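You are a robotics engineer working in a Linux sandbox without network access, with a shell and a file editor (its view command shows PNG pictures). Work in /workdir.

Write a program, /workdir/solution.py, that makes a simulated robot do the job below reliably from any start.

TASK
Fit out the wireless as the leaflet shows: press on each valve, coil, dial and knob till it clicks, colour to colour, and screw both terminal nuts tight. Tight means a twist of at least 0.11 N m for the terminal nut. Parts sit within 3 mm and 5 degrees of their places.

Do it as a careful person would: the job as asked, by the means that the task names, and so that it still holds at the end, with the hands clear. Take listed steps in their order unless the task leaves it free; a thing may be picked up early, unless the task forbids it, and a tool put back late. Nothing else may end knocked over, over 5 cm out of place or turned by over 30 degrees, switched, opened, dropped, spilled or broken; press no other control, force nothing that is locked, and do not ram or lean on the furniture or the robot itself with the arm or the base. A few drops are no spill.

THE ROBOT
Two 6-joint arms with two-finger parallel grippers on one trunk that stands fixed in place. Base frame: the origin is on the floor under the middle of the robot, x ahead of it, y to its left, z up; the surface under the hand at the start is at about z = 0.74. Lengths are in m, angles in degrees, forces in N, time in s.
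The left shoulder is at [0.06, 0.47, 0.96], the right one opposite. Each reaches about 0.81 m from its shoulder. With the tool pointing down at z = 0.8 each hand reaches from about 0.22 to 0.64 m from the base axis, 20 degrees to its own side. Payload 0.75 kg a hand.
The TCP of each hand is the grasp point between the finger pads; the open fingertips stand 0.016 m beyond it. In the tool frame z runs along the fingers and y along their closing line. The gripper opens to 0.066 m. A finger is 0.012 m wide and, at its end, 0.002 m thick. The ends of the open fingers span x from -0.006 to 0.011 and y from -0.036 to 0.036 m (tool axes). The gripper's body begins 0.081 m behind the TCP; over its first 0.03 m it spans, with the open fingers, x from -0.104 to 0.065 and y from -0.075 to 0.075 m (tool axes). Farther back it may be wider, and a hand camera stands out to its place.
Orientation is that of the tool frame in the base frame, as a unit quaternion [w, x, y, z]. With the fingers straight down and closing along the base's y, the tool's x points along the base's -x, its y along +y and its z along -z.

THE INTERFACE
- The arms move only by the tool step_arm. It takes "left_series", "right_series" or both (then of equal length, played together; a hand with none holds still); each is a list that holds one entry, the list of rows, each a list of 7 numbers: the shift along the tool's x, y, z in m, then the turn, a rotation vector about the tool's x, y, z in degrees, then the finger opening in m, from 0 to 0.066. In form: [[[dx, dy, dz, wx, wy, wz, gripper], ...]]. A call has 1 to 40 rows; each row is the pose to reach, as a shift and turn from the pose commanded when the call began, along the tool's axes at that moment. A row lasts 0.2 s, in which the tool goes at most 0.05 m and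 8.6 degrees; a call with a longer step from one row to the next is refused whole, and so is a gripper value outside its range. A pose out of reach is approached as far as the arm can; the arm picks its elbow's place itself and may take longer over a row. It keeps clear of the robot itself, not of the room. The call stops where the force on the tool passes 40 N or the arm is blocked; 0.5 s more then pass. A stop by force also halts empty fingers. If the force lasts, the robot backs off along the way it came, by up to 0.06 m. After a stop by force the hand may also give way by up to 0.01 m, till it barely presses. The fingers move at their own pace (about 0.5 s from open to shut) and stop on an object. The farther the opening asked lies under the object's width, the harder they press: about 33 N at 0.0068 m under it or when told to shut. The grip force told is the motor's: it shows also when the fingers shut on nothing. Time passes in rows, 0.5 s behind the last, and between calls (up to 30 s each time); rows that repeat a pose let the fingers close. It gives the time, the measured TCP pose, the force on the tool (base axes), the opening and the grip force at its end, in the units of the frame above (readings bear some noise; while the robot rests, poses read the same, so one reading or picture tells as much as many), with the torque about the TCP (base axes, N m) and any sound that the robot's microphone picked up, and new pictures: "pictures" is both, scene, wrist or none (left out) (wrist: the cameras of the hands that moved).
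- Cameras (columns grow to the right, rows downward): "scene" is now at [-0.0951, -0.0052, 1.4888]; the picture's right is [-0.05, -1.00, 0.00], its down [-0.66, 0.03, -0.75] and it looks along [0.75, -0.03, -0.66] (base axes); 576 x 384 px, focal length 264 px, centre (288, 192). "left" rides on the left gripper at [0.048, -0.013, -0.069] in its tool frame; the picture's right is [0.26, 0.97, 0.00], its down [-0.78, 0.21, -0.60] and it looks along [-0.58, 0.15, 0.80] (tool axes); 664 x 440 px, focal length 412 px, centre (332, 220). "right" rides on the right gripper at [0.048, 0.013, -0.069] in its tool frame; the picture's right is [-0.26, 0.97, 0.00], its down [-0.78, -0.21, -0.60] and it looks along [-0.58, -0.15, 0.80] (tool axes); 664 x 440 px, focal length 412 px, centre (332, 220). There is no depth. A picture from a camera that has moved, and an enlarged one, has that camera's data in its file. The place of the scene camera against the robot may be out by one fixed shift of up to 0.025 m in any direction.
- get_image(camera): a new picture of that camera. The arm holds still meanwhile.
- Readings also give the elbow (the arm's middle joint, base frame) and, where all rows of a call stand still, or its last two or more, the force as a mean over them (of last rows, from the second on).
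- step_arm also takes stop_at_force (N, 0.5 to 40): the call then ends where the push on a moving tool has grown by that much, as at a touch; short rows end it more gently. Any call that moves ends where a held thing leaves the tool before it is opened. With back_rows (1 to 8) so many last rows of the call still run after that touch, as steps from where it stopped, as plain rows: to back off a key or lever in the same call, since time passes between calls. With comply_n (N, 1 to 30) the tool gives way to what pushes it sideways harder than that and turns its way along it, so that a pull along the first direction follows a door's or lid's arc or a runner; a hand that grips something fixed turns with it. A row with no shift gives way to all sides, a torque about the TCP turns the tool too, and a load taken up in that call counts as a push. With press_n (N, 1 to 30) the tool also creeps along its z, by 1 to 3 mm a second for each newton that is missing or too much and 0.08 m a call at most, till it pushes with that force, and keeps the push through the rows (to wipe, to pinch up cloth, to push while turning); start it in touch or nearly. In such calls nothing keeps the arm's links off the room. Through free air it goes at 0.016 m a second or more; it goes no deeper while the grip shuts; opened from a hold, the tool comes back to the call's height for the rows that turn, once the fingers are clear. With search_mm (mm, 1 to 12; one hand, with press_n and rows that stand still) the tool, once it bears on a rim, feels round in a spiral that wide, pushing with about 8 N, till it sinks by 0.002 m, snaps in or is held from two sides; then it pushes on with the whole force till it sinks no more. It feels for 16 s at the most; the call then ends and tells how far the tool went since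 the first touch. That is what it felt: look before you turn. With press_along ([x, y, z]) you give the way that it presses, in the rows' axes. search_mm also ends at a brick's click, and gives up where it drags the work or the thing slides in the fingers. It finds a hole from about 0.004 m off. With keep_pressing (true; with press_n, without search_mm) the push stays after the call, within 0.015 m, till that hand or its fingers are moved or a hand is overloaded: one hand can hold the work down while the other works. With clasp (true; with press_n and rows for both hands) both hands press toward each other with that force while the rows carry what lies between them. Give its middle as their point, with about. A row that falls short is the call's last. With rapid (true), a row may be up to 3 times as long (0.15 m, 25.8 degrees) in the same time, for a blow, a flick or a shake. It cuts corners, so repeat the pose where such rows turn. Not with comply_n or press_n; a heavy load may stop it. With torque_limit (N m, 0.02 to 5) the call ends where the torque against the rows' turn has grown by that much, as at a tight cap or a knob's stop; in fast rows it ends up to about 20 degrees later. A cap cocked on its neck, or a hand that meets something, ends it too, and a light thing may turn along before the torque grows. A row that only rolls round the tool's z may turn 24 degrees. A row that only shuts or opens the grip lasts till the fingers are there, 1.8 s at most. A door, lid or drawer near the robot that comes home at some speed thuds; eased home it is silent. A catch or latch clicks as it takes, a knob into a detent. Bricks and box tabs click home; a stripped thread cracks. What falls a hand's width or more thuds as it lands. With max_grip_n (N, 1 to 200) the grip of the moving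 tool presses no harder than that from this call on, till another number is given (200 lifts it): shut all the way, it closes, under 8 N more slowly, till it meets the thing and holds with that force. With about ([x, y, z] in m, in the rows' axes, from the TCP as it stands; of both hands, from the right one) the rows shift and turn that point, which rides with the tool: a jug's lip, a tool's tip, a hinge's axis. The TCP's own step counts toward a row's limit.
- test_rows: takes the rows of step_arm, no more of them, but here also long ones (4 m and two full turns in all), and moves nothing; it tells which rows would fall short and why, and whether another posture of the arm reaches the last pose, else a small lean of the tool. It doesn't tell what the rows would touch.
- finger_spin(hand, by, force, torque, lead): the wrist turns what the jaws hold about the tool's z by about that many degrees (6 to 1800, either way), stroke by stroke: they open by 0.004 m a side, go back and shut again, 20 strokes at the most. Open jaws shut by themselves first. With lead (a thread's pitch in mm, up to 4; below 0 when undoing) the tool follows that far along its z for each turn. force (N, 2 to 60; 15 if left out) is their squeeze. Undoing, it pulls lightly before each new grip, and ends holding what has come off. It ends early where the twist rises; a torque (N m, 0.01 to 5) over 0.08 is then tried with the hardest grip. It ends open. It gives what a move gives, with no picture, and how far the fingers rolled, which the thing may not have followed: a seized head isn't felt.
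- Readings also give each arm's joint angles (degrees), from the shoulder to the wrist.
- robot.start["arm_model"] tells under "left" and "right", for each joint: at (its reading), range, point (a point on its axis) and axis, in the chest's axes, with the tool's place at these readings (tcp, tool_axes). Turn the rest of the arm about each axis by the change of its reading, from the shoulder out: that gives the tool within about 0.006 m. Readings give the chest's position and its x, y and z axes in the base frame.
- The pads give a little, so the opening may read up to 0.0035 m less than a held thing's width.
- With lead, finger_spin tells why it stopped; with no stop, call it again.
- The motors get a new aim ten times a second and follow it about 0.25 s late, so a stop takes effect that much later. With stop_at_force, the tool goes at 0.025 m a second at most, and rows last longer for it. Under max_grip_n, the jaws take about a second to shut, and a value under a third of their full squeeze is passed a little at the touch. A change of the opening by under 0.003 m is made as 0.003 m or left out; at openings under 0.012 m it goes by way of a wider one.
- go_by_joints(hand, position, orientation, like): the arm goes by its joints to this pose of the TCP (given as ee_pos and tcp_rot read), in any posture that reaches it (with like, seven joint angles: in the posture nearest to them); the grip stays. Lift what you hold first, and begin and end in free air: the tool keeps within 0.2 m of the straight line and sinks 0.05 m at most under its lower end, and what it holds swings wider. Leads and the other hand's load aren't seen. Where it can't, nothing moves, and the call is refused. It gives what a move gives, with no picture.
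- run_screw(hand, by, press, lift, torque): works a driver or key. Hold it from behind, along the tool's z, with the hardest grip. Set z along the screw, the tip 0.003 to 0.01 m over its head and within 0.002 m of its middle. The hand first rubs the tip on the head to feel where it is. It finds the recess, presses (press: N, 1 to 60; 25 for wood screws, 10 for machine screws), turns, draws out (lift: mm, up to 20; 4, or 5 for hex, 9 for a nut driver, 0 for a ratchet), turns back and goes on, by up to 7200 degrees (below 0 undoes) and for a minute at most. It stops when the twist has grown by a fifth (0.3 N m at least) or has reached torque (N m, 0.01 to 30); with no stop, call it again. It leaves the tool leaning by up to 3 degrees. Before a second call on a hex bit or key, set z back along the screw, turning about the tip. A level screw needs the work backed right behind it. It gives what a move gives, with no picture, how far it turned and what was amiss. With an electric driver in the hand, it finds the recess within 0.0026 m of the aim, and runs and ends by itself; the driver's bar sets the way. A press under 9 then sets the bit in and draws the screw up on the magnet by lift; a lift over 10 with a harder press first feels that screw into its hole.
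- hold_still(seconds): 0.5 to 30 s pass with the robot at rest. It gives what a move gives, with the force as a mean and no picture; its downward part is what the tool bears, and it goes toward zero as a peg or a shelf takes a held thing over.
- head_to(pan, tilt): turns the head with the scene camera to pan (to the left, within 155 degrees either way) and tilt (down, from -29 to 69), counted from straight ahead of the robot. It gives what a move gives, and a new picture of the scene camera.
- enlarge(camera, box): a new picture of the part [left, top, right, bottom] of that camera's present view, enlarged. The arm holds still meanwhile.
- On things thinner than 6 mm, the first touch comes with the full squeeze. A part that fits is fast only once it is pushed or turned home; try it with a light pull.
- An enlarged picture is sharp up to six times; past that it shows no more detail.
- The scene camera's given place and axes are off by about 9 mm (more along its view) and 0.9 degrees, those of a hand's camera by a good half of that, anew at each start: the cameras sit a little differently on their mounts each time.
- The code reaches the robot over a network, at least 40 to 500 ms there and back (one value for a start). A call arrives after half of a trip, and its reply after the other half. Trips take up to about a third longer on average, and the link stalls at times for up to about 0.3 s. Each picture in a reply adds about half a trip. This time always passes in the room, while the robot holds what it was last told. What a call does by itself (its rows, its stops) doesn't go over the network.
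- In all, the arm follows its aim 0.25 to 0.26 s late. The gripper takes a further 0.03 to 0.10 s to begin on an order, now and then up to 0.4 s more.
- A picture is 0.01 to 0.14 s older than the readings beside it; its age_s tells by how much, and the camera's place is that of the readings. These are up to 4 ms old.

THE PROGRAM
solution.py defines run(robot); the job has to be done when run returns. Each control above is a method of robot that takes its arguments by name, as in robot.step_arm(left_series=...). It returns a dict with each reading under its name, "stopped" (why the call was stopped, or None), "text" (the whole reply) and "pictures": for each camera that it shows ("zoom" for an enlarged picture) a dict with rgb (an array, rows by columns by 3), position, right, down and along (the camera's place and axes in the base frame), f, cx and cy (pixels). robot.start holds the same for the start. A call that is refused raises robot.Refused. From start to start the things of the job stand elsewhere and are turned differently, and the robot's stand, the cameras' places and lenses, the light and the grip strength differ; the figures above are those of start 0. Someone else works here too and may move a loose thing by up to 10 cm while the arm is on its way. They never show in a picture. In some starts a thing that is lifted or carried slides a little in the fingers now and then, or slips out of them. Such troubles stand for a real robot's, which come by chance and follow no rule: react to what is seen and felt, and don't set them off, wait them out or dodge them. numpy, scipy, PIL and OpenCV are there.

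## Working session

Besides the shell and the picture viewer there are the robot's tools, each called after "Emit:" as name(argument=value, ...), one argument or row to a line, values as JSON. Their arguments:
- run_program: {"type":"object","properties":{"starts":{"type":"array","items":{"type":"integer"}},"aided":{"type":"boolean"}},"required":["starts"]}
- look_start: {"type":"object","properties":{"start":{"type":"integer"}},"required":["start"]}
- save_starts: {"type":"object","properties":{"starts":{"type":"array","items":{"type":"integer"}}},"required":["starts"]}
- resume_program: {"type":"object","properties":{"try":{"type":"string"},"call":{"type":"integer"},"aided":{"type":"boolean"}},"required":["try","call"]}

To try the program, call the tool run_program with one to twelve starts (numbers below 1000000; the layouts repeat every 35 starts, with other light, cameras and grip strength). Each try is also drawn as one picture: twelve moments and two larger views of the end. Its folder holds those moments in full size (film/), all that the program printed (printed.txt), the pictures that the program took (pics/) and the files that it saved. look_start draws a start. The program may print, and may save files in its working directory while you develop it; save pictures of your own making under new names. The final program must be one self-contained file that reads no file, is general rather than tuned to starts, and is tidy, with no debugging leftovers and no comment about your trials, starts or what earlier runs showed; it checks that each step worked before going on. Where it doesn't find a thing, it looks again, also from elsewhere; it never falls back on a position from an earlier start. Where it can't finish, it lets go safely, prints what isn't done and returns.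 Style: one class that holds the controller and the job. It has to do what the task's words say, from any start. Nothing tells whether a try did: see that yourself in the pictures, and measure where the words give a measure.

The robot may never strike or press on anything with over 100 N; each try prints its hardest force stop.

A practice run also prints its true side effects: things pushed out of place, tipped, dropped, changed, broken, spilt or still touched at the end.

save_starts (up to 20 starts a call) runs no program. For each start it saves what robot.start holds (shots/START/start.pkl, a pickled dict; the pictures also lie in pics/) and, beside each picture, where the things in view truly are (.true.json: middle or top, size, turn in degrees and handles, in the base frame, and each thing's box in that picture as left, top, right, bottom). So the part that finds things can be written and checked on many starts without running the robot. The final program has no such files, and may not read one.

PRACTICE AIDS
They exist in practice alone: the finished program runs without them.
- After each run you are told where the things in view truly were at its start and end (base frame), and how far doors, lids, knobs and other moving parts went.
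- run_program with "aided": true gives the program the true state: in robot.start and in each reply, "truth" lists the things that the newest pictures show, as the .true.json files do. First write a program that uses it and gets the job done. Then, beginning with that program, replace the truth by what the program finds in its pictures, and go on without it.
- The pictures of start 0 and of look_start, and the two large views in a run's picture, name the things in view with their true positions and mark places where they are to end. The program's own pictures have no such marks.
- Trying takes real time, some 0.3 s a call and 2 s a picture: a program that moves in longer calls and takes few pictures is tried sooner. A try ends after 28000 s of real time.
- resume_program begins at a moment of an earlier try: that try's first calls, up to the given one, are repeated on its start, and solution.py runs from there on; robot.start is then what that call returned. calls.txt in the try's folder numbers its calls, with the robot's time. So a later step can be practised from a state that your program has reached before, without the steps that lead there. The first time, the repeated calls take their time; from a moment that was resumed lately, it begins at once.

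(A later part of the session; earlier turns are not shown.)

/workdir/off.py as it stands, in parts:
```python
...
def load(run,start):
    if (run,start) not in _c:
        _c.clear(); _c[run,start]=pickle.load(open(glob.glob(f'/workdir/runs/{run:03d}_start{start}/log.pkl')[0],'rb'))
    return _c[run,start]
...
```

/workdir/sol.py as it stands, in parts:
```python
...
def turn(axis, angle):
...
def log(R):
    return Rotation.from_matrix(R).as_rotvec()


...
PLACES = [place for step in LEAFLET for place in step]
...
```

Emit:
run_program(
  starts=[174,175,176,177,178,179,180,181,182,183,184,185],
)

```text
start 174: the program ran to its end; ended at 1029 s after 714 calls; force stops 0; side effects: none; picture: runs/054_start174/film.png
truly, at the start (base frame, m): valve wireless middle [0.564, -0.031, 0.776], turned -96.0 degrees; red valve middle [0.555, -0.364, 0.784], turned -70.0 degrees; yellow valve middle [0.728, -0.248, 0.784], turned -98.0 degrees; green valve middle [0.637, -0.292, 0.784], turned -113.0 degrees; blue valve middle [0.687, -0.396, 0.784], turned -87.0 degrees; orange coil middle [0.661, 0.211, 0.777], turned -91.0 degrees; purple coil middle [0.634, 0.298, 0.77], turned -92.0 degrees; large brown dial middle [0.579, 0.24, 0.752], turned -91.0 degrees; large brown dial middle [0.543, 0.333, 0.752], turned -73.0 degrees; small cream knob middle [0.528, -0.285, 0.749], turned -92.0 degrees; small cream knob middle [0.431, -0.276, 0.749], turned -126.0 degrees; small cream knob middle [0.498, -0.357, 0.749], turned -100.0 degrees; small cream knob middle [0.404, 0.168, 0.749], turned -103.0 degrees; terminal nut middle [0.346, 0.263, 0.748], turned -69.0 degrees; terminal nut middle [0.456, 0.365, 0.748], turned -78.0 degrees
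truly, at the end (base frame, m): valve wireless middle [0.563, -0.032, 0.776], turned -96.0 degrees; red valve middle [0.629, -0.003, 0.84], turned -43.0 degrees; yellow valve middle [0.622, -0.061, 0.84], turned -74.0 degrees; green valve middle [0.616, -0.119, 0.84], turned -100.0 degrees; blue valve middle [0.61, -0.176, 0.84], turned -57.0 degrees; orange coil middle [0.64, 0.109, 0.833], turned -96.0 degrees; purple coil middle [0.635, 0.057, 0.826], turned -96.0 degrees; large brown dial middle [0.529, 0.101, 0.809], turned -105.0 degrees; large brown dial middle [0.52, 0.018, 0.809], turned -102.0 degrees; small cream knob middle [0.565, -0.113, 0.806], turned -47.0 degrees; small cream knob middle [0.571, -0.056, 0.806], turned -116.0 degrees; small cream knob middle [0.559, -0.171, 0.806], turned -82.0 degrees; small cream knob middle [0.577, 0.002, 0.806], turned -95.0 degrees; terminal nut middle [0.489, -0.16, 0.808], turned -124.0 degrees; terminal nut middle [0.497, -0.085, 0.808], turned -136.0 degrees
The wireless is fitted out.

start 175: the program ran to its end; ended at 1277 s after 799 calls; force stops 0; side effects: none; picture: runs/054_start175/film.png
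truly, at the start (base frame, m): valve wireless middle [0.607, -0.024, 0.776], turned -101.0 degrees; red valve middle [0.58, -0.381, 0.784], turned -117.0 degrees; yellow valve middle [0.651, -0.31, 0.784], turned -99.0 degrees; green valve middle [0.545, -0.313, 0.784], turned -96.0 degrees; blue valve middle [0.641, -0.389, 0.784], turned -86.0 degrees; orange coil middle [0.734, 0.227, 0.777], turned -100.0 degrees; purple coil middle [0.65, 0.253, 0.77], turned -106.0 degrees; large brown dial middle [0.545, 0.237, 0.752], turned -60.0 degrees; large brown dial middle [0.568, 0.374, 0.752], turned -85.0 degrees; small cream knob middle [0.362, -0.176, 0.749], turned -101.0 degrees; small cream knob middle [0.412, -0.246, 0.749], turned -96.0 degrees; small cream knob middle [0.481, -0.311, 0.749], turned -79.0 degrees; small cream knob middle [0.386, 0.116, 0.749], turned -111.0 degrees; terminal nut middle [0.414, 0.213, 0.748], turned -51.0 degrees; terminal nut middle [0.344, 0.253, 0.748], turned -58.0 degrees
truly, at the end (base frame, m): valve wireless middle [0.605, -0.025, 0.776], turned -100.0 degrees; red valve middle [0.673, -0.002, 0.84], turned -102.0 degrees; yellow valve middle [0.662, -0.059, 0.84], turned -50.0 degrees; green valve middle [0.651, -0.116, 0.84], turned -82.0 degrees; blue valve middle [0.641, -0.173, 0.84], turned -67.0 degrees; orange coil middle [0.693, 0.109, 0.833], turned -101.0 degrees; purple coil middle [0.684, 0.058, 0.826], turned -103.0 degrees; large brown dial middle [0.581, 0.109, 0.809], turned -63.0 degrees; large brown dial middle [0.566, 0.028, 0.809], turned -116.0 degrees; small cream knob middle [0.6, -0.107, 0.806], turned -104.0 degrees; small cream knob middle [0.59, -0.164, 0.806], turned -97.0 degrees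; small cream knob middle [0.611, -0.05, 0.806], turned -56.0 degrees; small cream knob middle [0.621, 0.007, 0.806], turned -108.0 degrees; terminal nut middle [0.535, -0.073, 0.808], turned -100.0 degrees; terminal nut middle [0.522, -0.147, 0.808], turned -114.0 degrees
The wireless is fitted out.

start 176: the program ran to its end; ended at 1075 s after 718 calls; force stops 0; side effects: none; picture: runs/054_start176/film.png
truly, at the start (base frame, m): valve wireless middle [0.598, -0.036, 0.776], turned -106.0 degrees; red valve middle [0.597, -0.34, 0.784], turned -91.0 degrees; yellow valve middle [0.707, -0.282, 0.784], turned -97.0 degrees; green valve middle [0.561, -0.282, 0.784], turned -82.0 degrees; blue valve middle [0.673, -0.376, 0.784], turned -70.0 degrees; orange coil middle [0.677, 0.222, 0.777], turned -114.0 degrees; purple coil middle [0.628, 0.284, 0.77], turned -109.0 degrees; large brown dial middle [0.554, 0.212, 0.752], turned -93.0 degrees; large brown dial middle [0.499, 0.342, 0.752], turned -93.0 degrees; small cream knob middle [0.369, -0.211, 0.749], turned -99.0 degrees; small cream knob middle [0.414, -0.273, 0.749], turned -82.0 degrees; small cream knob middle [0.429, -0.328, 0.749], turned -79.0 degrees; small cream knob middle [0.338, 0.189, 0.749], turned -98.0 degrees; terminal nut middle [0.379, 0.144, 0.748], turned -103.0 degrees; terminal nut middle [0.375, 0.245, 0.748], turned -78.0 degrees
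truly, at the end (base frame, m): valve wireless middle [0.597, -0.037, 0.776], turned -105.0 degrees; red valve middle [0.666, -0.019, 0.84], turned -102.0 degrees; yellow valve middle [0.65, -0.075, 0.84], turned -61.0 degrees; green valve middle [0.635, -0.131, 0.84], turned -73.0 degrees; blue valve middle [0.62, -0.187, 0.84], turned -52.0 degrees; orange coil middle [0.696, 0.089, 0.833], turned -105.0 degrees; purple coil middle [0.682, 0.039, 0.826], turned -106.0 degrees; large brown dial middle [0.585, 0.099, 0.809], turned -90.0 degrees; large brown dial middle [0.563, 0.019, 0.809], turned -116.0 degrees; small cream knob middle [0.57, -0.173, 0.806], turned -111.0 degrees; small cream knob middle [0.585, -0.117, 0.806], turned -78.0 degrees; small cream knob middle [0.6, -0.062, 0.806], turned -73.0 degrees; small cream knob middle [0.616, -0.006, 0.806], turned -62.0 degrees; terminal nut middle [0.503, -0.151, 0.808], turned -166.0 degrees; terminal nut middle [0.523, -0.079, 0.808], turned -16.0 degrees
The wireless is fitted out.

start 177: the program ran to its end; ended at 1001 s after 659 calls; force stops 0; side effects: none; picture: runs/054_start177/film.png
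truly, at the start (base frame, m): valve wireless middle [0.513, -0.037, 0.776], turned -104.0 degrees; red valve middle [0.544, -0.372, 0.784], turned -76.0 degrees; yellow valve middle [0.632, -0.304, 0.784], turned -58.0 degrees; green valve middle [0.539, -0.287, 0.784], turned -93.0 degrees; blue valve middle [0.629, -0.383, 0.784], turned -95.0 degrees; orange coil middle [0.641, 0.216, 0.777], turned -119.0 degrees; purple coil middle [0.666, 0.337, 0.77], turned -127.0 degrees; large brown dial middle [0.563, 0.219, 0.752], turned -89.0 degrees; large brown dial middle [0.577, 0.302, 0.752], turned -63.0 degrees; small cream knob middle [0.417, -0.287, 0.749], turned -81.0 degrees; small cream knob middle [0.413, -0.339, 0.749], turned -68.0 degrees; small cream knob middle [0.428, -0.403, 0.749], turned -127.0 degrees; small cream knob middle [0.498, 0.236, 0.749], turned -128.0 degrees; terminal nut middle [0.385, 0.262, 0.748], turned -115.0 degrees; terminal nut middle [0.468, 0.363, 0.748], turned -122.0 degrees
truly, at the end (base frame, m): valve wireless middle [0.513, -0.037, 0.776], turned -104.0 degrees; red valve middle [0.581, -0.018, 0.84], turned -47.0 degrees; yellow valve middle [0.568, -0.074, 0.84], turned 13.0 degrees; green valve middle [0.554, -0.13, 0.84], turned -80.0 degrees; blue valve middle [0.541, -0.187, 0.84], turned -64.0 degrees; orange coil middle [0.608, 0.092, 0.833], turned -103.0 degrees; purple coil middle [0.596, 0.042, 0.826], turned -105.0 degrees; large brown dial middle [0.496, 0.099, 0.809], turned -102.0 degrees; large brown dial middle [0.477, 0.018, 0.809], turned -93.0 degrees; small cream knob middle [0.49, -0.174, 0.806], turned -82.0 degrees; small cream knob middle [0.504, -0.118, 0.806], turned -90.0 degrees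; small cream knob middle [0.517, -0.062, 0.806], turned -107.0 degrees; small cream knob middle [0.531, -0.005, 0.806], turned -151.0 degrees; terminal nut middle [0.441, -0.081, 0.808], turned -133.0 degrees; terminal nut middle [0.423, -0.154, 0.808], turned -165.0 degrees
The wireless is fitted out.

start 178: the program ran to its end; ended at 1206 s after 749 calls; force stops 0; side effects: none; picture: runs/054_start178/film.png
truly, at the start (base frame, m): valve wireless middle [0.582, -0.006, 0.776], turned -87.0 degrees; red valve middle [0.589, -0.353, 0.784], turned -89.0 degrees; yellow valve middle [0.652, -0.296, 0.784], turned -105.0 degrees; green valve middle [0.553, -0.288, 0.784], turned -66.0 degrees; blue valve middle [0.571, -0.415, 0.784], turned -91.0 degrees; orange coil middle [0.657, 0.227, 0.777], turned -64.0 degrees; purple coil middle [0.623, 0.325, 0.77], turned -113.0 degrees; large brown dial middle [0.56, 0.243, 0.752], turned -108.0 degrees; large brown dial middle [0.51, 0.371, 0.752], turned -120.0 degrees; small cream knob middle [0.364, -0.176, 0.749], turned -108.0 degrees; small cream knob middle [0.494, -0.292, 0.749], turned -112.0 degrees; small cream knob middle [0.417, -0.398, 0.749], turned -72.0 degrees; small cream knob middle [0.328, 0.106, 0.749], turned -87.0 degrees; terminal nut middle [0.399, 0.217, 0.748], turned -87.0 degrees; terminal nut middle [0.36, 0.265, 0.748], turned -101.0 degrees
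truly, at the end (base frame, m): valve wireless middle [0.581, -0.007, 0.776], turned -87.0 degrees; red valve middle [0.641, 0.031, 0.84], turned -111.0 degrees; yellow valve middle [0.644, -0.027, 0.84], turned -145.0 degrees; green valve middle [0.647, -0.085, 0.84], turned -42.0 degrees; blue valve middle [0.65, -0.143, 0.84], turned -59.0 degrees; orange coil middle [0.636, 0.144, 0.833], turned -88.0 degrees; purple coil middle [0.638, 0.092, 0.826], turned -87.0 degrees; large brown dial middle [0.531, 0.036, 0.809], turned -123.0 degrees; large brown dial middle [0.527, 0.119, 0.809], turned -145.0 degrees; small cream knob middle [0.595, -0.087, 0.806], turned -138.0 degrees; small cream knob middle [0.592, -0.029, 0.806], turned -112.0 degrees; small cream knob middle [0.598, -0.145, 0.806], turned -49.0 degrees; small cream knob middle [0.589, 0.029, 0.806], turned -54.0 degrees; terminal nut middle [0.524, -0.07, 0.808], turned -106.0 degrees; terminal nut middle [0.528, -0.145, 0.808], turned -52.0 degrees
The wireless is fitted out.

start 179: the program ran to its end; ended at 1386 s after 847 calls; force stops 0; side effects: none; picture: runs/054_start179/film.png
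truly, at the start (base frame, m): valve wireless middle [0.552, -0.029, 0.776], turned -80.0 degrees; red valve middle [0.538, -0.356, 0.784], turned -93.0 degrees; yellow valve middle [0.723, -0.299, 0.784], turned -80.0 degrees; green valve middle [0.567, -0.295, 0.784], turned -75.0 degrees; blue valve middle [0.633, -0.421, 0.784], turned -64.0 degrees; orange coil middle [0.651, 0.223, 0.777], turned -124.0 degrees; purple coil middle [0.72, 0.325, 0.77], turned -58.0 degrees; large brown dial middle [0.538, 0.225, 0.752], turned -86.0 degrees; large brown dial middle [0.581, 0.357, 0.752], turned -90.0 degrees; small cream knob middle [0.37, -0.252, 0.749], turned -76.0 degrees; small cream knob middle [0.421, -0.272, 0.749], turned -59.0 degrees; small cream knob middle [0.392, -0.413, 0.749], turned -124.0 degrees; small cream knob middle [0.383, 0.148, 0.749], turned -103.0 degrees; terminal nut middle [0.474, 0.295, 0.748], turned -90.0 degrees; terminal nut middle [0.337, 0.232, 0.748], turned -95.0 degrees
truly, at the end (base frame, m): valve wireless middle [0.551, -0.03, 0.776], turned -80.0 degrees; red valve middle [0.607, 0.015, 0.84], turned -65.0 degrees; yellow valve middle [0.616, -0.042, 0.84], turned -52.0 degrees; green valve middle [0.626, -0.099, 0.84], turned -51.0 degrees; blue valve middle [0.635, -0.156, 0.84], turned -22.0 degrees; orange coil middle [0.588, 0.127, 0.833], turned 100.0 degrees; purple coil middle [0.597, 0.075, 0.826], turned -81.0 degrees; large brown dial middle [0.483, 0.089, 0.809], turned -101.0 degrees; large brown dial middle [0.496, 0.007, 0.809], turned -123.0 degrees; small cream knob middle [0.565, -0.051, 0.806], turned -81.0 degrees; small cream knob middle [0.574, -0.108, 0.806], turned -61.0 degrees; small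 cream knob middle [0.584, -0.165, 0.806], turned -102.0 degrees; small cream knob middle [0.555, 0.007, 0.806], turned -93.0 degrees; terminal nut middle [0.502, -0.099, 0.808], turned -124.0 degrees; terminal nut middle [0.514, -0.173, 0.808], turned -132.0 degrees
Mishap: the orange coil has slipped out.
The wireless is fitted out.

start 180: the program ran to its end; ended at 1172 s after 741 calls; force stops 0; side effects: none; picture: runs/054_start180/film.png
truly, at the start (base frame, m): valve wireless middle [0.521, -0.011, 0.776], turned -78.0 degrees; red valve middle [0.594, -0.354, 0.784], turned -98.0 degrees; yellow valve middle [0.626, -0.257, 0.784], turned -84.0 degrees; green valve middle [0.542, -0.273, 0.784], turned -90.0 degrees; blue valve middle [0.703, -0.357, 0.784], turned -58.0 degrees; orange coil middle [0.683, 0.252, 0.777], turned -121.0 degrees; purple coil middle [0.679, 0.314, 0.77], turned -67.0 degrees; large brown dial middle [0.584, 0.239, 0.752], turned -82.0 degrees; large brown dial middle [0.501, 0.296, 0.752], turned -71.0 degrees; small cream knob middle [0.461, -0.244, 0.749], turned -93.0 degrees; small cream knob middle [0.388, -0.293, 0.749], turned -70.0 degrees; small cream knob middle [0.493, -0.342, 0.749], turned -118.0 degrees; small cream knob middle [0.478, 0.218, 0.749], turned -77.0 degrees; terminal nut middle [0.39, 0.223, 0.748], turned -112.0 degrees
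truly, at the end (base frame, m): valve wireless middle [0.52, -0.011, 0.776], turned -78.0 degrees; red valve middle [0.574, 0.036, 0.84], turned -62.0 degrees; yellow valve middle [0.586, -0.021, 0.84], turned -24.0 degrees; green valve middle [0.598, -0.078, 0.84], turned -68.0 degrees; blue valve middle [0.609, -0.135, 0.84], turned -18.0 degrees; orange coil middle [0.551, 0.146, 0.833], turned -78.0 degrees; purple coil middle [0.562, 0.095, 0.826], turned -77.0 degrees; large brown dial middle [0.464, 0.023, 0.809], turned -96.0 degrees; large brown dial middle [0.447, 0.104, 0.809], turned -92.0 degrees; small cream knob middle [0.558, -0.145, 0.806], turned -128.0 degrees; small cream knob middle [0.547, -0.088, 0.806], turned -73.0 degrees; small cream knob middle [0.535, -0.032, 0.806], turned -113.0 degrees; small cream knob middle [0.523, 0.025, 0.806], turned -78.0 degrees; terminal nut middle [0.489, -0.156, 0.808], turned -156.0 degrees; terminal nut middle [0.474, -0.082, 0.808], turned -102.0 degrees
Mishap: the terminal nut is no longer where it was.
The wireless is fitted out.

start 181: the program ran to its end; ended at 1091 s after 706 calls; force stops 0; side effects: none; picture: runs/054_start181/film.png
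truly, at the start (base frame, m): valve wireless middle [0.57, -0.021, 0.776], turned -74.0 degrees; red valve middle [0.59, -0.407, 0.784], turned -79.0 degrees; yellow valve middle [0.704, -0.267, 0.784], turned -54.0 degrees; green valve middle [0.569, -0.326, 0.784], turned -107.0 degrees; blue valve middle [0.648, -0.342, 0.784], turned -76.0 degrees; orange coil middle [0.709, 0.248, 0.777], turned -86.0 degrees; purple coil middle [0.619, 0.351, 0.77], turned -89.0 degrees; large brown dial middle [0.537, 0.245, 0.752], turned -73.0 degrees; large brown dial middle [0.489, 0.363, 0.752], turned -107.0 degrees; small cream knob middle [0.369, -0.174, 0.749], turned -95.0 degrees; small cream knob middle [0.512, -0.3, 0.749], turned -97.0 degrees; small cream knob middle [0.42, -0.313, 0.749], turned -129.0 degrees; small cream knob middle [0.433, 0.214, 0.749], turned -98.0 degrees; terminal nut middle [0.347, 0.21, 0.748], turned -91.0 degrees; terminal nut middle [0.33, 0.322, 0.748], turned -84.0 degrees
truly, at the end (base frame, m): valve wireless middle [0.569, -0.022, 0.776], turned -74.0 degrees; red valve middle [0.619, 0.028, 0.84], turned -46.0 degrees; yellow valve middle [0.635, -0.027, 0.84], turned 6.0 degrees; green valve middle [0.651, -0.083, 0.84], turned -79.0 degrees; blue valve middle [0.667, -0.139, 0.84], turned -40.0 degrees; orange coil middle [0.587, 0.137, 0.833], turned -74.0 degrees; purple coil middle [0.602, 0.087, 0.826], turned -74.0 degrees; large brown dial middle [0.487, 0.087, 0.809], turned -89.0 degrees; large brown dial middle [0.51, 0.007, 0.809], turned -137.0 degrees; small cream knob middle [0.617, -0.153, 0.806], turned -110.0 degrees; small cream knob middle [0.601, -0.098, 0.806], turned -94.0 degrees; small cream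 knob middle [0.585, -0.042, 0.806], turned -127.0 degrees; small cream knob middle [0.569, 0.014, 0.806], turned -96.0 degrees; terminal nut middle [0.528, -0.097, 0.808], turned -69.0 degrees; terminal nut middle [0.549, -0.169, 0.808], turned -151.0 degrees
The wireless is fitted out.

start 182: the program ran to its end; ended at 1194 s after 754 calls; force stops 0; side effects: none; picture: runs/054_start182/film.png
truly, at the start (base frame, m): valve wireless middle [0.593, -0.031, 0.776], turned -78.0 degrees; red valve middle [0.57, -0.41, 0.784], turned -108.0 degrees; yellow valve middle [0.657, -0.313, 0.784], turned -97.0 degrees; green valve middle [0.585, -0.304, 0.784], turned -119.0 degrees; blue valve middle [0.772, -0.367, 0.784], turned -101.0 degrees; orange coil middle [0.706, 0.232, 0.777], turned -52.0 degrees; purple coil middle [0.622, 0.276, 0.77], turned -84.0 degrees; large brown dial middle [0.554, 0.222, 0.752], turned -95.0 degrees; large brown dial middle [0.611, 0.354, 0.752], turned -94.0 degrees; small cream knob middle [0.411, -0.277, 0.749], turned -112.0 degrees; small cream knob middle [0.506, -0.283, 0.749], turned -99.0 degrees; small cream knob middle [0.501, -0.379, 0.749], turned -52.0 degrees; small cream knob middle [0.396, 0.203, 0.749], turned -125.0 degrees; terminal nut middle [0.4, 0.303, 0.748], turned -60.0 degrees; terminal nut middle [0.444, 0.372, 0.748], turned -90.0 degrees
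truly, at the end (base frame, m): valve wireless middle [0.592, -0.031, 0.776], turned -78.0 degrees; red valve middle [0.646, 0.016, 0.84], turned -76.0 degrees; yellow valve middle [0.658, -0.041, 0.84], turned -131.0 degrees; green valve middle [0.669, -0.098, 0.84], turned -96.0 degrees; blue valve middle [0.681, -0.155, 0.84], turned -62.0 degrees; orange coil middle [0.623, 0.126, 0.833], turned -78.0 degrees; purple coil middle [0.633, 0.075, 0.826], turned -81.0 degrees; large brown dial middle [0.519, 0.084, 0.809], turned -108.0 degrees; large brown dial middle [0.536, 0.003, 0.809], turned -124.0 degrees; small cream knob middle [0.63, -0.165, 0.806], turned -114.0 degrees; small cream knob middle [0.619, -0.109, 0.806], turned -98.0 degrees; small cream knob middle [0.607, -0.052, 0.806], turned -37.0 degrees; small cream knob middle [0.595, 0.005, 0.806], turned -127.0 degrees; terminal nut middle [0.546, -0.102, 0.808], turned -101.0 degrees; terminal nut middle [0.561, -0.176, 0.808], turned -157.0 degrees
The wireless is fitted out.

start 183: the program ran to its end; ended at 1018 s after 700 calls; force stops 0; side effects: none; picture: runs/054_start183/film.png
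truly, at the start (base frame, m): valve wireless middle [0.564, 0.0, 0.776], turned -93.0 degrees; red valve middle [0.555, -0.346, 0.784], turned -107.0 degrees; yellow valve middle [0.658, -0.318, 0.784], turned -91.0 degrees; green valve middle [0.542, -0.246, 0.784], turned -88.0 degrees; blue valve middle [0.566, -0.42, 0.784], turned -114.0 degrees; orange coil middle [0.699, 0.25, 0.777], turned -125.0 degrees; purple coil middle [0.623, 0.331, 0.77], turned -70.0 degrees; large brown dial middle [0.594, 0.248, 0.752], turned -98.0 degrees; large brown dial middle [0.484, 0.283, 0.752], turned -93.0 degrees; small cream knob middle [0.446, -0.247, 0.749], turned -89.0 degrees; small cream knob middle [0.41, -0.301, 0.749], turned -124.0 degrees; small cream knob middle [0.475, -0.442, 0.749], turned -103.0 degrees; small cream knob middle [0.384, 0.135, 0.749], turned -85.0 degrees; terminal nut middle [0.357, 0.263, 0.748], turned -122.0 degrees; terminal nut middle [0.47, 0.347, 0.748], turned -55.0 degrees
truly, at the end (base frame, m): valve wireless middle [0.564, -0.001, 0.776], turned -93.0 degrees; red valve middle [0.627, 0.031, 0.84], turned -69.0 degrees; yellow valve middle [0.625, -0.027, 0.84], turned -77.0 degrees; green valve middle [0.622, -0.085, 0.84], turned -79.0 degrees; blue valve middle [0.62, -0.143, 0.84], turned -78.0 degrees; orange coil middle [0.632, 0.144, 0.833], turned -93.0 degrees; purple coil middle [0.63, 0.092, 0.826], turned -92.0 degrees; large brown dial middle [0.522, 0.129, 0.809], turned -121.0 degrees; large brown dial middle [0.518, 0.046, 0.809], turned -112.0 degrees; small cream knob middle [0.568, -0.14, 0.806], turned -85.0 degrees; small cream knob middle [0.57, -0.082, 0.806], turned -107.0 degrees; small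 cream knob middle [0.573, -0.024, 0.806], turned -68.0 degrees; small cream knob middle [0.575, 0.034, 0.806], turned -78.0 degrees; terminal nut middle [0.498, -0.133, 0.808], turned -161.0 degrees; terminal nut middle [0.501, -0.058, 0.808], turned -67.0 degrees
Mishap: the knob is no longer where it was.
The wireless is fitted out.

start 184: the program ran to its end; ended at 1354 s after 752 calls; force stops 0; side effects: none; picture: runs/054_start184/film.png
truly, at the start (base frame, m): valve wireless middle [0.559, -0.027, 0.776], turned -110.0 degrees; red valve middle [0.581, -0.404, 0.784], turned -61.0 degrees; yellow valve middle [0.693, -0.293, 0.784], turned -105.0 degrees; green valve middle [0.573, -0.321, 0.784], turned -57.0 degrees; blue valve middle [0.699, -0.411, 0.784], turned -110.0 degrees; orange coil middle [0.716, 0.224, 0.777], turned -80.0 degrees; purple coil middle [0.62, 0.243, 0.77], turned -113.0 degrees; large brown dial middle [0.543, 0.226, 0.752], turned -84.0 degrees; large brown dial middle [0.615, 0.362, 0.752], turned -96.0 degrees; small cream knob middle [0.41, -0.287, 0.749], turned -80.0 degrees; small cream knob middle [0.504, -0.313, 0.749], turned -85.0 degrees; small cream knob middle [0.391, -0.352, 0.749], turned -113.0 degrees; small cream knob middle [0.361, 0.155, 0.749], turned -99.0 degrees; terminal nut middle [0.382, 0.216, 0.748], turned -107.0 degrees; terminal nut middle [0.491, 0.318, 0.748], turned -99.0 degrees
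truly, at the end (base frame, m): valve wireless middle [0.559, -0.028, 0.776], turned -110.0 degrees; red valve middle [0.629, -0.016, 0.84], turned -31.0 degrees; yellow valve middle [0.609, -0.071, 0.84], turned -66.0 degrees; green valve middle [0.589, -0.125, 0.84], turned -41.0 degrees; blue valve middle [0.569, -0.18, 0.84], turned -86.0 degrees; orange coil middle [0.668, 0.09, 0.833], turned -111.0 degrees; purple coil middle [0.65, 0.041, 0.826], turned -110.0 degrees; large brown dial middle [0.558, 0.109, 0.809], turned -72.0 degrees; large brown dial middle [0.529, 0.031, 0.809], turned -127.0 degrees; small cream knob middle [0.54, -0.107, 0.806], turned -80.0 degrees; small cream knob middle [0.56, -0.053, 0.806], turned -75.0 degrees; small cream knob middle [0.52, -0.162, 0.806], turned -118.0 degrees; small cream knob middle [0.58, 0.002, 0.806], turned -85.0 degrees; terminal nut middle [0.482, -0.064, 0.808], turned -136.0 degrees; terminal nut middle [0.456, -0.134, 0.808], turned -133.0 degrees
Mishap: the knob is not where it was.
The wireless is fitted out.

start 185: the program ran to its end; ended at 1049 s after 709 calls; force stops 0; side effects: none; picture: runs/054_start185/film.png
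truly, at the start (base frame, m): valve wireless middle [0.593, -0.027, 0.776], turned -86.0 degrees; red valve middle [0.554, -0.4, 0.784], turned -103.0 degrees; yellow valve middle [0.675, -0.288, 0.784], turned -107.0 degrees; green valve middle [0.585, -0.273, 0.784], turned -67.0 degrees; blue valve middle [0.623, -0.354, 0.784], turned -113.0 degrees; orange coil middle [0.654, 0.221, 0.777], turned -83.0 degrees; purple coil middle [0.721, 0.328, 0.77], turned -85.0 degrees; large brown dial middle [0.535, 0.239, 0.752], turned -75.0 degrees; large brown dial middle [0.47, 0.341, 0.752], turned -116.0 degrees; small cream knob middle [0.434, -0.194, 0.749], turned -104.0 degrees; small cream knob middle [0.499, -0.263, 0.749], turned -80.0 degrees; small cream knob middle [0.484, -0.439, 0.749], turned -89.0 degrees; small cream knob middle [0.465, 0.26, 0.749], turned -56.0 degrees; terminal nut middle [0.386, 0.185, 0.748], turned -65.0 degrees; terminal nut middle [0.568, 0.385, 0.748], turned -101.0 degrees
truly, at the end (base frame, m): valve wireless middle [0.592, -0.028, 0.776], turned -86.0 degrees; red valve middle [0.652, 0.012, 0.84], turned -70.0 degrees; yellow valve middle [0.656, -0.046, 0.84], turned -46.0 degrees; green valve middle [0.66, -0.104, 0.84], turned -47.0 degrees; blue valve middle [0.664, -0.162, 0.84], turned -88.0 degrees; orange coil middle [0.644, 0.124, 0.833], turned -85.0 degrees; purple coil middle [0.647, 0.072, 0.826], turned -87.0 degrees; large brown dial middle [0.535, 0.097, 0.809], turned -86.0 degrees; large brown dial middle [0.541, 0.014, 0.809], turned -146.0 degrees; small cream knob middle [0.612, -0.166, 0.806], turned -111.0 degrees; small cream knob middle [0.604, -0.05, 0.806], turned -88.0 degrees; small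 cream knob middle [0.608, -0.108, 0.806], turned -79.0 degrees; small cream knob middle [0.6, 0.008, 0.806], turned -78.0 degrees; terminal nut middle [0.542, -0.166, 0.808], turned -103.0 degrees; terminal nut middle [0.537, -0.092, 0.808], turned -145.0 degrees
Mishap: the dial has slipped out.
The wireless is fitted out.
```

```bash
cd /workdir; ls runs/054_start179 runs/054_start179/film; head -c 600 runs/054_start179/calls.txt; cat runs/054_start179/printed.txt; sed -n 1,16p src/c_shapes.py; sed -n 232,242p src/c_shapes.py; sed -n '/^def coil_outline/,/^def /p' src/c_shapes.py
```

```text
runs/054_start179:
calls.txt
film
film.png
pics
printed.txt
solution.py

runs/054_start179/film:
00_0s.png
01_49s.png
02_87s.png
03_145s.png
04_205s.png
05_331s.png
06_465s.png
07_678s.png
08_795s.png
09_994s.png
10_1170s.png
11_1386s.png
1 2.9 s step_arm
2 6.0 s step_arm
3 7.5 s step_arm
4 9.1 s step_arm
5 10.5 s head_to
6 10.7 s enlarge
7 14.4 s step_arm
8 14.6 s get_image
9 17.3 s step_arm
10 17.4 s get_image
11 20.7 s step_arm
12 20.9 s get_image
13 24.0 s step_arm
14 24.2 s get_image
15 27.8 s step_arm
16 29.4 s step_arm
17 30.9 s step_arm
18 31.3 s enlarge
19 34.1 s step_arm
20 34.3 s get_image
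21 36.8 s step_arm
22 37.0 s get_image
23 40.2 s step_arm
24 40.4 s get_image
25 43.3 s step_arm
26 43.4 s get_image
27 46.9 s step_arm
28 47.1 s enlarge
29 48.1 s enlarge
30 49.2 s enlarge
31 52.9 s step_arm
32 53.1 s get_image
33Mishap: the orange coil has slipped out.
The wireless is fitted out.
# ---------------------------------------------------------------- what the things look like
# An outline is a table of edge points: place, tangent, the way inward, and the colour that rises inward.

RED, YELLOW, GREEN, BLUE = (1, -0.5, -0.5), (0.5, 0.5, -1), (-0.7, 1, -0.3), (-0.8, -0.2, 1)
ORANGE, PURPLE, BRASS, WOOD, HOLE = (0.8, -0.4, -0.6), (0.3, -1, 0.7), (0.7, 0.3, -1), (1, -0.4, -0.6), (-1, 0, 0.5)
AXIS = (0, 0)
PANEL = 56.0
COLUMNS = (-35, 23, 81, 139)
SOCKETS = {colour: (x, 62) for colour, x in zip((RED, YELLOW, GREEN, BLUE), COLUMNS)}
PATCHES = {ORANGE: (-148, 62), PURPLE: (-96, 62)}
KNOB_SPINDLES = [(x, 10) for x in COLUMNS]
DIAL_SPINDLES = [(-45, -48), (-128, -48)]
POSTS = [(60, -60), (135, -60)]


def line(a, b, inward, colour, n):
VALVES = {RED: valve_kind("red valve", RED, (-0.85, 0.89, -0.36)),
          YELLOW: valve_kind("yellow valve", YELLOW, (-0.42, 0.05, -0.98)),
          GREEN: valve_kind("green valve", GREEN, (-0.78, -0.62, 0.04)),
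          BLUE: valve_kind("blue valve", BLUE, (-0.6, -0.46, 1.0))}
LEAFLET = ([Place(NUT, at) for at in POSTS],
           [Place(KNOB, at) for at in KNOB_SPINDLES],
           [Place(DIAL, at) for at in DIAL_SPINDLES],
           [Place(kind, PATCHES[colour]) for colour, kind in COILS.items()],
           [Place(kind, SOCKETS[colour]) for colour, kind in VALVES.items()])
PLACES = [place for step in LEAFLET for place in step]
UPRIGHT = {place.kind.name: place.kind for place in PLACES}
def coil_outline(colour, radius, eye):
    """A wound disc across x, upright on a dark block."""
    swing, middle = turn(1, np.pi / 2), np.array([0, 0, 16.6 + radius])
    seen = (eye - middle) @ swing
    if abs(seen[2]) > 12:
        near, r = np.sign(seen[2]), radius - 0.35
        disc = [far_arc(AXIS, near * 8.5, r, seen, colour, 24, 1.4),
                near_arc(AXIS, -near * 8.5, r, seen, colour, 24, 1.4),
                arc(AXIS, near * 9.95, 9.65, -np.array(colour), 16)]
    else:
        disc = [near_arc(AXIS, s * 10, radius - 2, seen, colour, 16, 1.0) for s in (1, -1)]
        for s, rim in zip((1, -1), disc):
            rim[:, 6:9] = 0, 0, -s
    disc = moved(np.vstack(disc + [flanks(AXIS, radius, -7, radius, 7, seen, colour, 6)]), middle, swing)
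    corners = np.array([[1, 1, 1], [-1, 1, 1], [-1, -1, 1], [1, -1, 1]]) * [9.7, 17.9, 0.4]
    sides = list(zip(corners, np.roll(corners, -1, 0)))
    front = [(eye - a) @ np.cross(b - a, UP) > 0 for a, b in sides]
    block = [line(a, b, UP, ANY, 8) for (a, b), shown in zip(sides, front) if shown]
    block += [line(a + UP, a + 12 * UP, -a * [1, 1, 0], ANY, 6)
              for k, a in enumerate(corners) if front[k] != front[k - 1]]
    return np.vstack([disc[disc[:, 2] > 19], *block])


def drum(r, foot, top, eye, colour, n):
```

View /workdir/runs/054_start179/film.png

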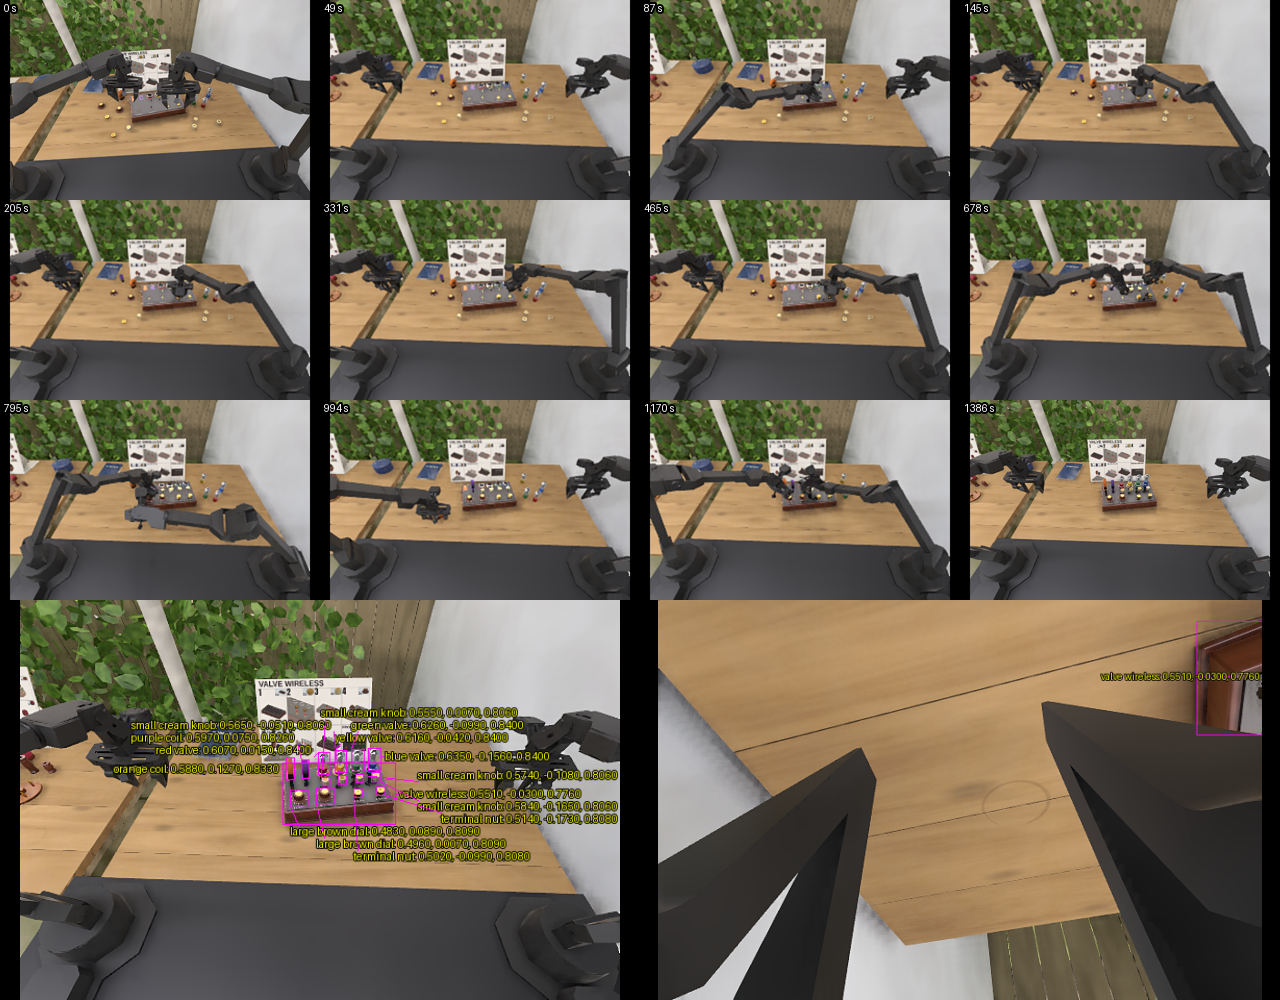

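```bash
cd /workdir && cat > chk.py <<'E'
from sol import *
import pickle,glob
# wireless x,y,yaw | red yellow green blue | orange purple | dials | knobs | nuts | coil yaws   (mm, from the reply of run 054)
R={174:"563 -32 -96 629 -3 622 -61 616 -119 610 -176 640 109 635 57 529 101 520 18 565 -113 571 -56 559 -171 577 2 489 -160 497 -85 -96 -96",
175:"605 -25 -100 673 -2 662 -59 651 -116 641 -173 693 109 684 58 581 109 566 28 600 -107 590 -164 611 -50 621 7 535 -73 522 -147 -101 -103",
176:"597 -37 -105 666 -19 650 -75 635 -131 620 -187 696 89 682 39 585 99 563 19 570 -173 585 -117 600 -62 616 -6 503 -151 523 -79 -105 -106",
177:"513 -37 -104 581 -18 568 -74 554 -130 541 -187 608 92 596 42 496 99 477 18 490 -174 504 -118 517 -62 531 -5 441 -81 423 -154 -103 -105",
178:"581 -7 -87 641 31 644 -27 647 -85 650 -143 636 144 638 92 531 36 527 119 595 -87 592 -29 598 -145 589 29 524 -70 528 -145 -88 -87",
179:"551 -30 -80 607 15 616 -42 626 -99 635 -156 588 127 597 75 483 89 496 7 565 -51 574 -108 584 -165 555 7 502 -99 514 -173 100 -81",
180:"520 -11 -78 574 36 586 -21 598 -78 609 -135 551 146 562 95 464 23 447 104 558 -145 547 -88 535 -32 523 25 489 -156 474 -82 -78 -77",
181:"569 -22 -74 619 28 635 -27 651 -83 667 -139 587 137 602 87 487 87 510 7 617 -153 601 -98 585 -42 569 14 528 -97 549 -169 -74 -74",
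182:"592 -31 -78 646 16 658 -41 669 -98 681 -155 623 126 633 75 519 84 536 3 630 -165 619 -109 607 -52 595 5 546 -102 561 -176 -78 -81",
183:"564 -1 -93 627 31 625 -27 622 -85 620 -143 632 144 630 92 522 129 518 46 568 -140 570 -82 573 -24 575 34 498 -133 501 -58 -93 -92",
184:"559 -28 -110 629 -16 609 -71 589 -125 569 -180 668 90 650 41 558 109 529 31 540 -107 560 -53 520 -162 580 2 482 -64 456 -134 -111 -110",
185:"592 -28 -86 652 12 656 -46 660 -104 664 -162 644 124 647 72 535 97 541 14 612 -166 604 -50 608 -108 600 8 542 -166 537 -92 -85 -87"}
names=['red valve','yellow valve','green valve','blue valve','orange coil','purple coil']+['dial']*2+['knob']*4+['terminal nut']*2
for st,s in R.items():
    v=np.array(s.split(),float); P=v[3:31].reshape(14,2)-v[:2]
    L=P@turn(2,np.radians(v[2]))[:2,:2]
    d=[min((np.linalg.norm(p-pl.at),k) for k,pl in enumerate(PLACES) if pl.kind.name==n) for p,n in zip(L,names)]
    print(st,'worst %.1f mm'%max(d)[0],'places',len({k for _,k in d}),'coil turn',((v[31:]-v[2]+90)%180-90))
for f in sorted(glob.glob('runs/053_start*/log.pkl')):
    L=pickle.load(open(f,'rb')); out=[]
    for a,b in zip(L,L[1:]):
        if 'tighten' in a['by'] and 'tighten' not in b['by']:
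            h='left' if 'left_series' in a['args'] else 'right'
            free=[abs(e[h+'_wrist_torque'][2]) for e in L[:a['n']] if 'roll' in e['by'] and 'wind_back' in e['by'] and h+'_series' in e['args']]
            out.append('%s %.2f (free %.2f)'%(h[0],abs(a[h+'_wrist_torque'][2]),np.mean(free)))
    print(f[14:17],out)
E
python3 chk.py; cmp sol.py solution.py && cmp solution.py runs/054_start179/solution.py && echo same; ls runs/054_start179/pics | tail -70 | head -70 | tr '\n' ' '
```

```text
174 worst 1.0 mm places 14 coil turn [0. 0.]
175 worst 1.6 mm places 14 coil turn [-1. -3.]
176 worst 1.4 mm places 14 coil turn [ 0. -1.]
177 worst 1.5 mm places 14 coil turn [ 1. -1.]
178 worst 0.9 mm places 14 coil turn [-1.  0.]
179 worst 2.0 mm places 14 coil turn [ 0. -1.]
180 worst 1.5 mm places 14 coil turn [0. 1.]
181 worst 1.1 mm places 14 coil turn [0. 0.]
182 worst 1.3 mm places 14 coil turn [ 0. -3.]
183 worst 1.7 mm places 14 coil turn [0. 1.]
184 worst 0.9 mm places 14 coil turn [-1.  0.]
185 worst 1.0 mm places 14 coil turn [ 1. -1.]
162 ['r 0.35 (free 0.02)', 'r 0.29 (free 0.03)']
163 ['r 0.35 (free 0.02)', 'r 0.41 (free 0.03)']
164 ['r 0.38 (free 0.02)', 'r 0.41 (free 0.02)']
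165 ['r 0.06 (free 0.02)', 'r 0.32 (free 0.02)', 'r 0.42 (free 0.02)']
166 ['r 0.36 (free 0.02)', 'r 0.36 (free 0.02)']
167 ['r 0.33 (free 0.01)', 'r 0.42 (free 0.02)']
168 ['r 0.36 (free 0.02)', 'r 0.37 (free 0.03)']
169 ['r 0.50 (free 0.01)', 'r 0.47 (free 0.02)']
170 ['r 0.39 (free 0.03)', 'r 0.42 (free 0.03)']
171 ['r 0.46 (free 0.02)', 'r 0.42 (free 0.02)']
172 ['r 0.42 (free 0.02)', 'r 0.47 (free 0.02)']
173 ['r 0.38 (free 0.02)', 'r 0.46 (free 0.03)']
same
811_zoom.json 811_zoom.png 814_right.json 814_right.png 815_zoom.json 815_zoom.png 816_zoom.json 816_zoom.png 820_right.json 820_right.png 821_zoom.json 821_zoom.png 822_zoom.json 822_zoom.png 830_right.json 830_right.png 832_zoom.json 832_zoom.png 836_right.json 836_right.png 838_right.json 838_right.png 842_right.json 842_right.png 846_right.json 846_right.png 847_zoom.json 847_zoom.png 848_zoom.json 848_zoom.png 851_right.json 851_right.png 852_zoom.json 852_zoom.png 853_zoom.json 853_zoom.png 859_right.json 859_right.png 860_zoom.json 860_zoom.png 861_zoom.json 861_zoom.png 871_right.json 871_right.png 873_zoom.json 873_zoom.png 875_right.json 875_right.png 877_right.json 877_right.png 881_right.json 881_right.png 884_right.json 884_right.png 885_zoom.json 885_zoom.png 886_zoom.json 886_zoom.png 889_right.json 889_right.png 890_zoom.json 890_zoom.png 891_zoom.json 891_zoom.png 896_right.json 896_right.png 897_zoom.json 897_zoom.png 899_zoom.json 899_zoom.png 
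```

```bash
cd /workdir && grep -n '#' solution.py | cut -c1-150; grep -n -i "trial\|run [0-9]\|start [0-9]\|debug\|todo\|earlier" solution.py; grep -n "print(" solution.py; grep -c "^class " solution.py; tail -5 solution.py
```

```text
17:# ---------------------------------------------------------------- the arms
201:# ---------------------------------------------------------------- fitting outlines to pictures
357:# ---------------------------------------------------------------- what the things look like
358:# An outline is a table of edge points: place, tangent, the way inward, and the colour that rises inward.
553:    "pillars",  # its body, each pillar as (y, radius, top)
554:    "ring",  # the (radius, height) at which its colour is judged
555:    "tint",  # how much lighter, redder and bluer that ring is than the table
556:    "grip",  # the height at which it is held
557:    "width",  # its width there
558:    "meets",  # how high over the panel it stands as it meets its place
559:    "home",  # how high it stands when it is home
560:    "flat",  # whether it has to be taken by its faces
561:    "tall",  # whether it sinks into a socket
562:    "fall",  # for a fallen part, how it is to be gripped and turned up
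740:# ---------------------------------------------------------------- the controller and the job
742:# The filter's state: for each arm the offsets and the play of its joints and the error of its camera; the place and
743:# heading of the wireless; the shift and turn of the part in the hand; and the error of the head's camera.
793:    # ------------------------------------------------------------ moving
938:    # ------------------------------------------------------------ keeping clear
1005:    # ------------------------------------------------------------ seeing
1225:    # ------------------------------------------------------------ finding the loose parts
1346:    # ------------------------------------------------------------ planning
1486:    # ------------------------------------------------------------ handling the parts
1827:    # ------------------------------------------------------------ the job
282:def vote(view, outline, t, R, doubt, reach, trials=np.zeros((1, 6))):
286:    for x in trials:
349:        trials = np.outer(np.radians(1.5) * np.arange(-wide, wide + 1), roll)
350:        _, start = vote(view, outline, t, R, doubt, min(96, 2.5 * blur), trials)
1881:                print(f"Mishap: {mishap}.")
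1894:        print("Not done: " + "; ".join(undone) + "." if undone else "The wireless is fitted out.")
1
        print("Not done: " + "; ".join(undone) + "." if undone else "The wireless is fitted out.")


def run(robot):
    Fitter(robot).run()
```

```bash
cd /workdir && python3 - <<'E'
import pickle,glob,cv2,numpy as np
for f in sorted(glob.glob('runs/053_start*/log.pkl')):
    L=pickle.load(open(f,'rb')); T={}
    for e in L:
        for t in e.get('truth') or []:
            if t['centre'][2]>0.8 and e['n']>len(L)-60 and not (e['before']['holder'] and e['before']['held'][0] in t['name']): T[t['name'],round(t['centre'][1],2)]=t.get('tilt',0)
    print(f[14:17],'max tilt of fitted parts',max(T.values()),end='; ')
ims=[cv2.resize(cv2.imread(f'runs/054_start179/pics/{n}.png'),(600,400)) for n in ('885_zoom','886_zoom','897_zoom')]
a=cv2.imread('runs/054_start179/film/11_1386s.png'); h,w=a.shape[:2]
ims.append(cv2.resize(a[int(h*.27):int(h*.6),int(w*.38):int(w*.71)],(600,400),interpolation=cv2.INTER_CUBIC))
cv2.imwrite('v/end179.png',np.vstack([np.hstack(ims[:2]),np.hstack(ims[2:])]))
E
```

```text
162 max tilt of fitted parts 0; 163 max tilt of fitted parts 0; 164 max tilt of fitted parts 0; 165 max tilt of fitted parts 0; 166 max tilt of fitted parts 0; 167 max tilt of fitted parts 0; 168 max tilt of fitted parts 0; 169 max tilt of fitted parts 0; 170 max tilt of fitted parts 0; 171 max tilt of fitted parts 0; 172 max tilt of fitted parts 0; 173 max tilt of fitted parts 0; 
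```

View /workdir/v/end179.png

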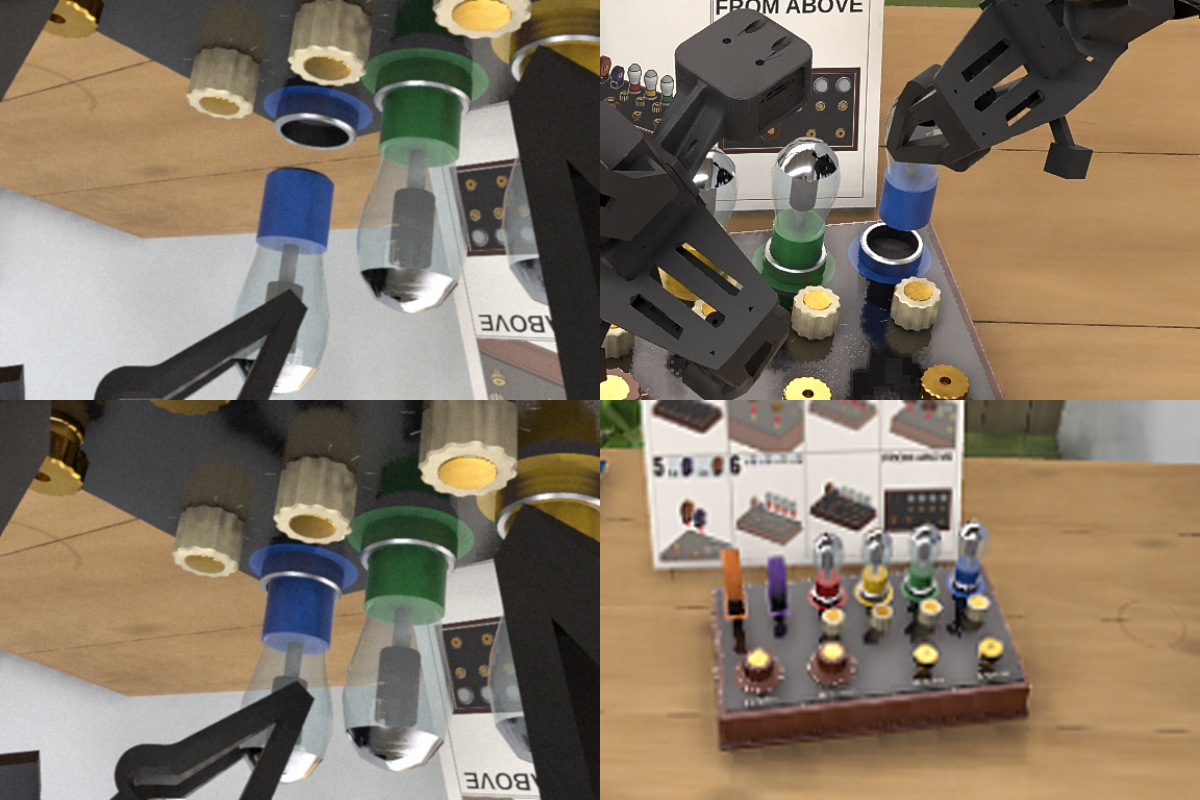

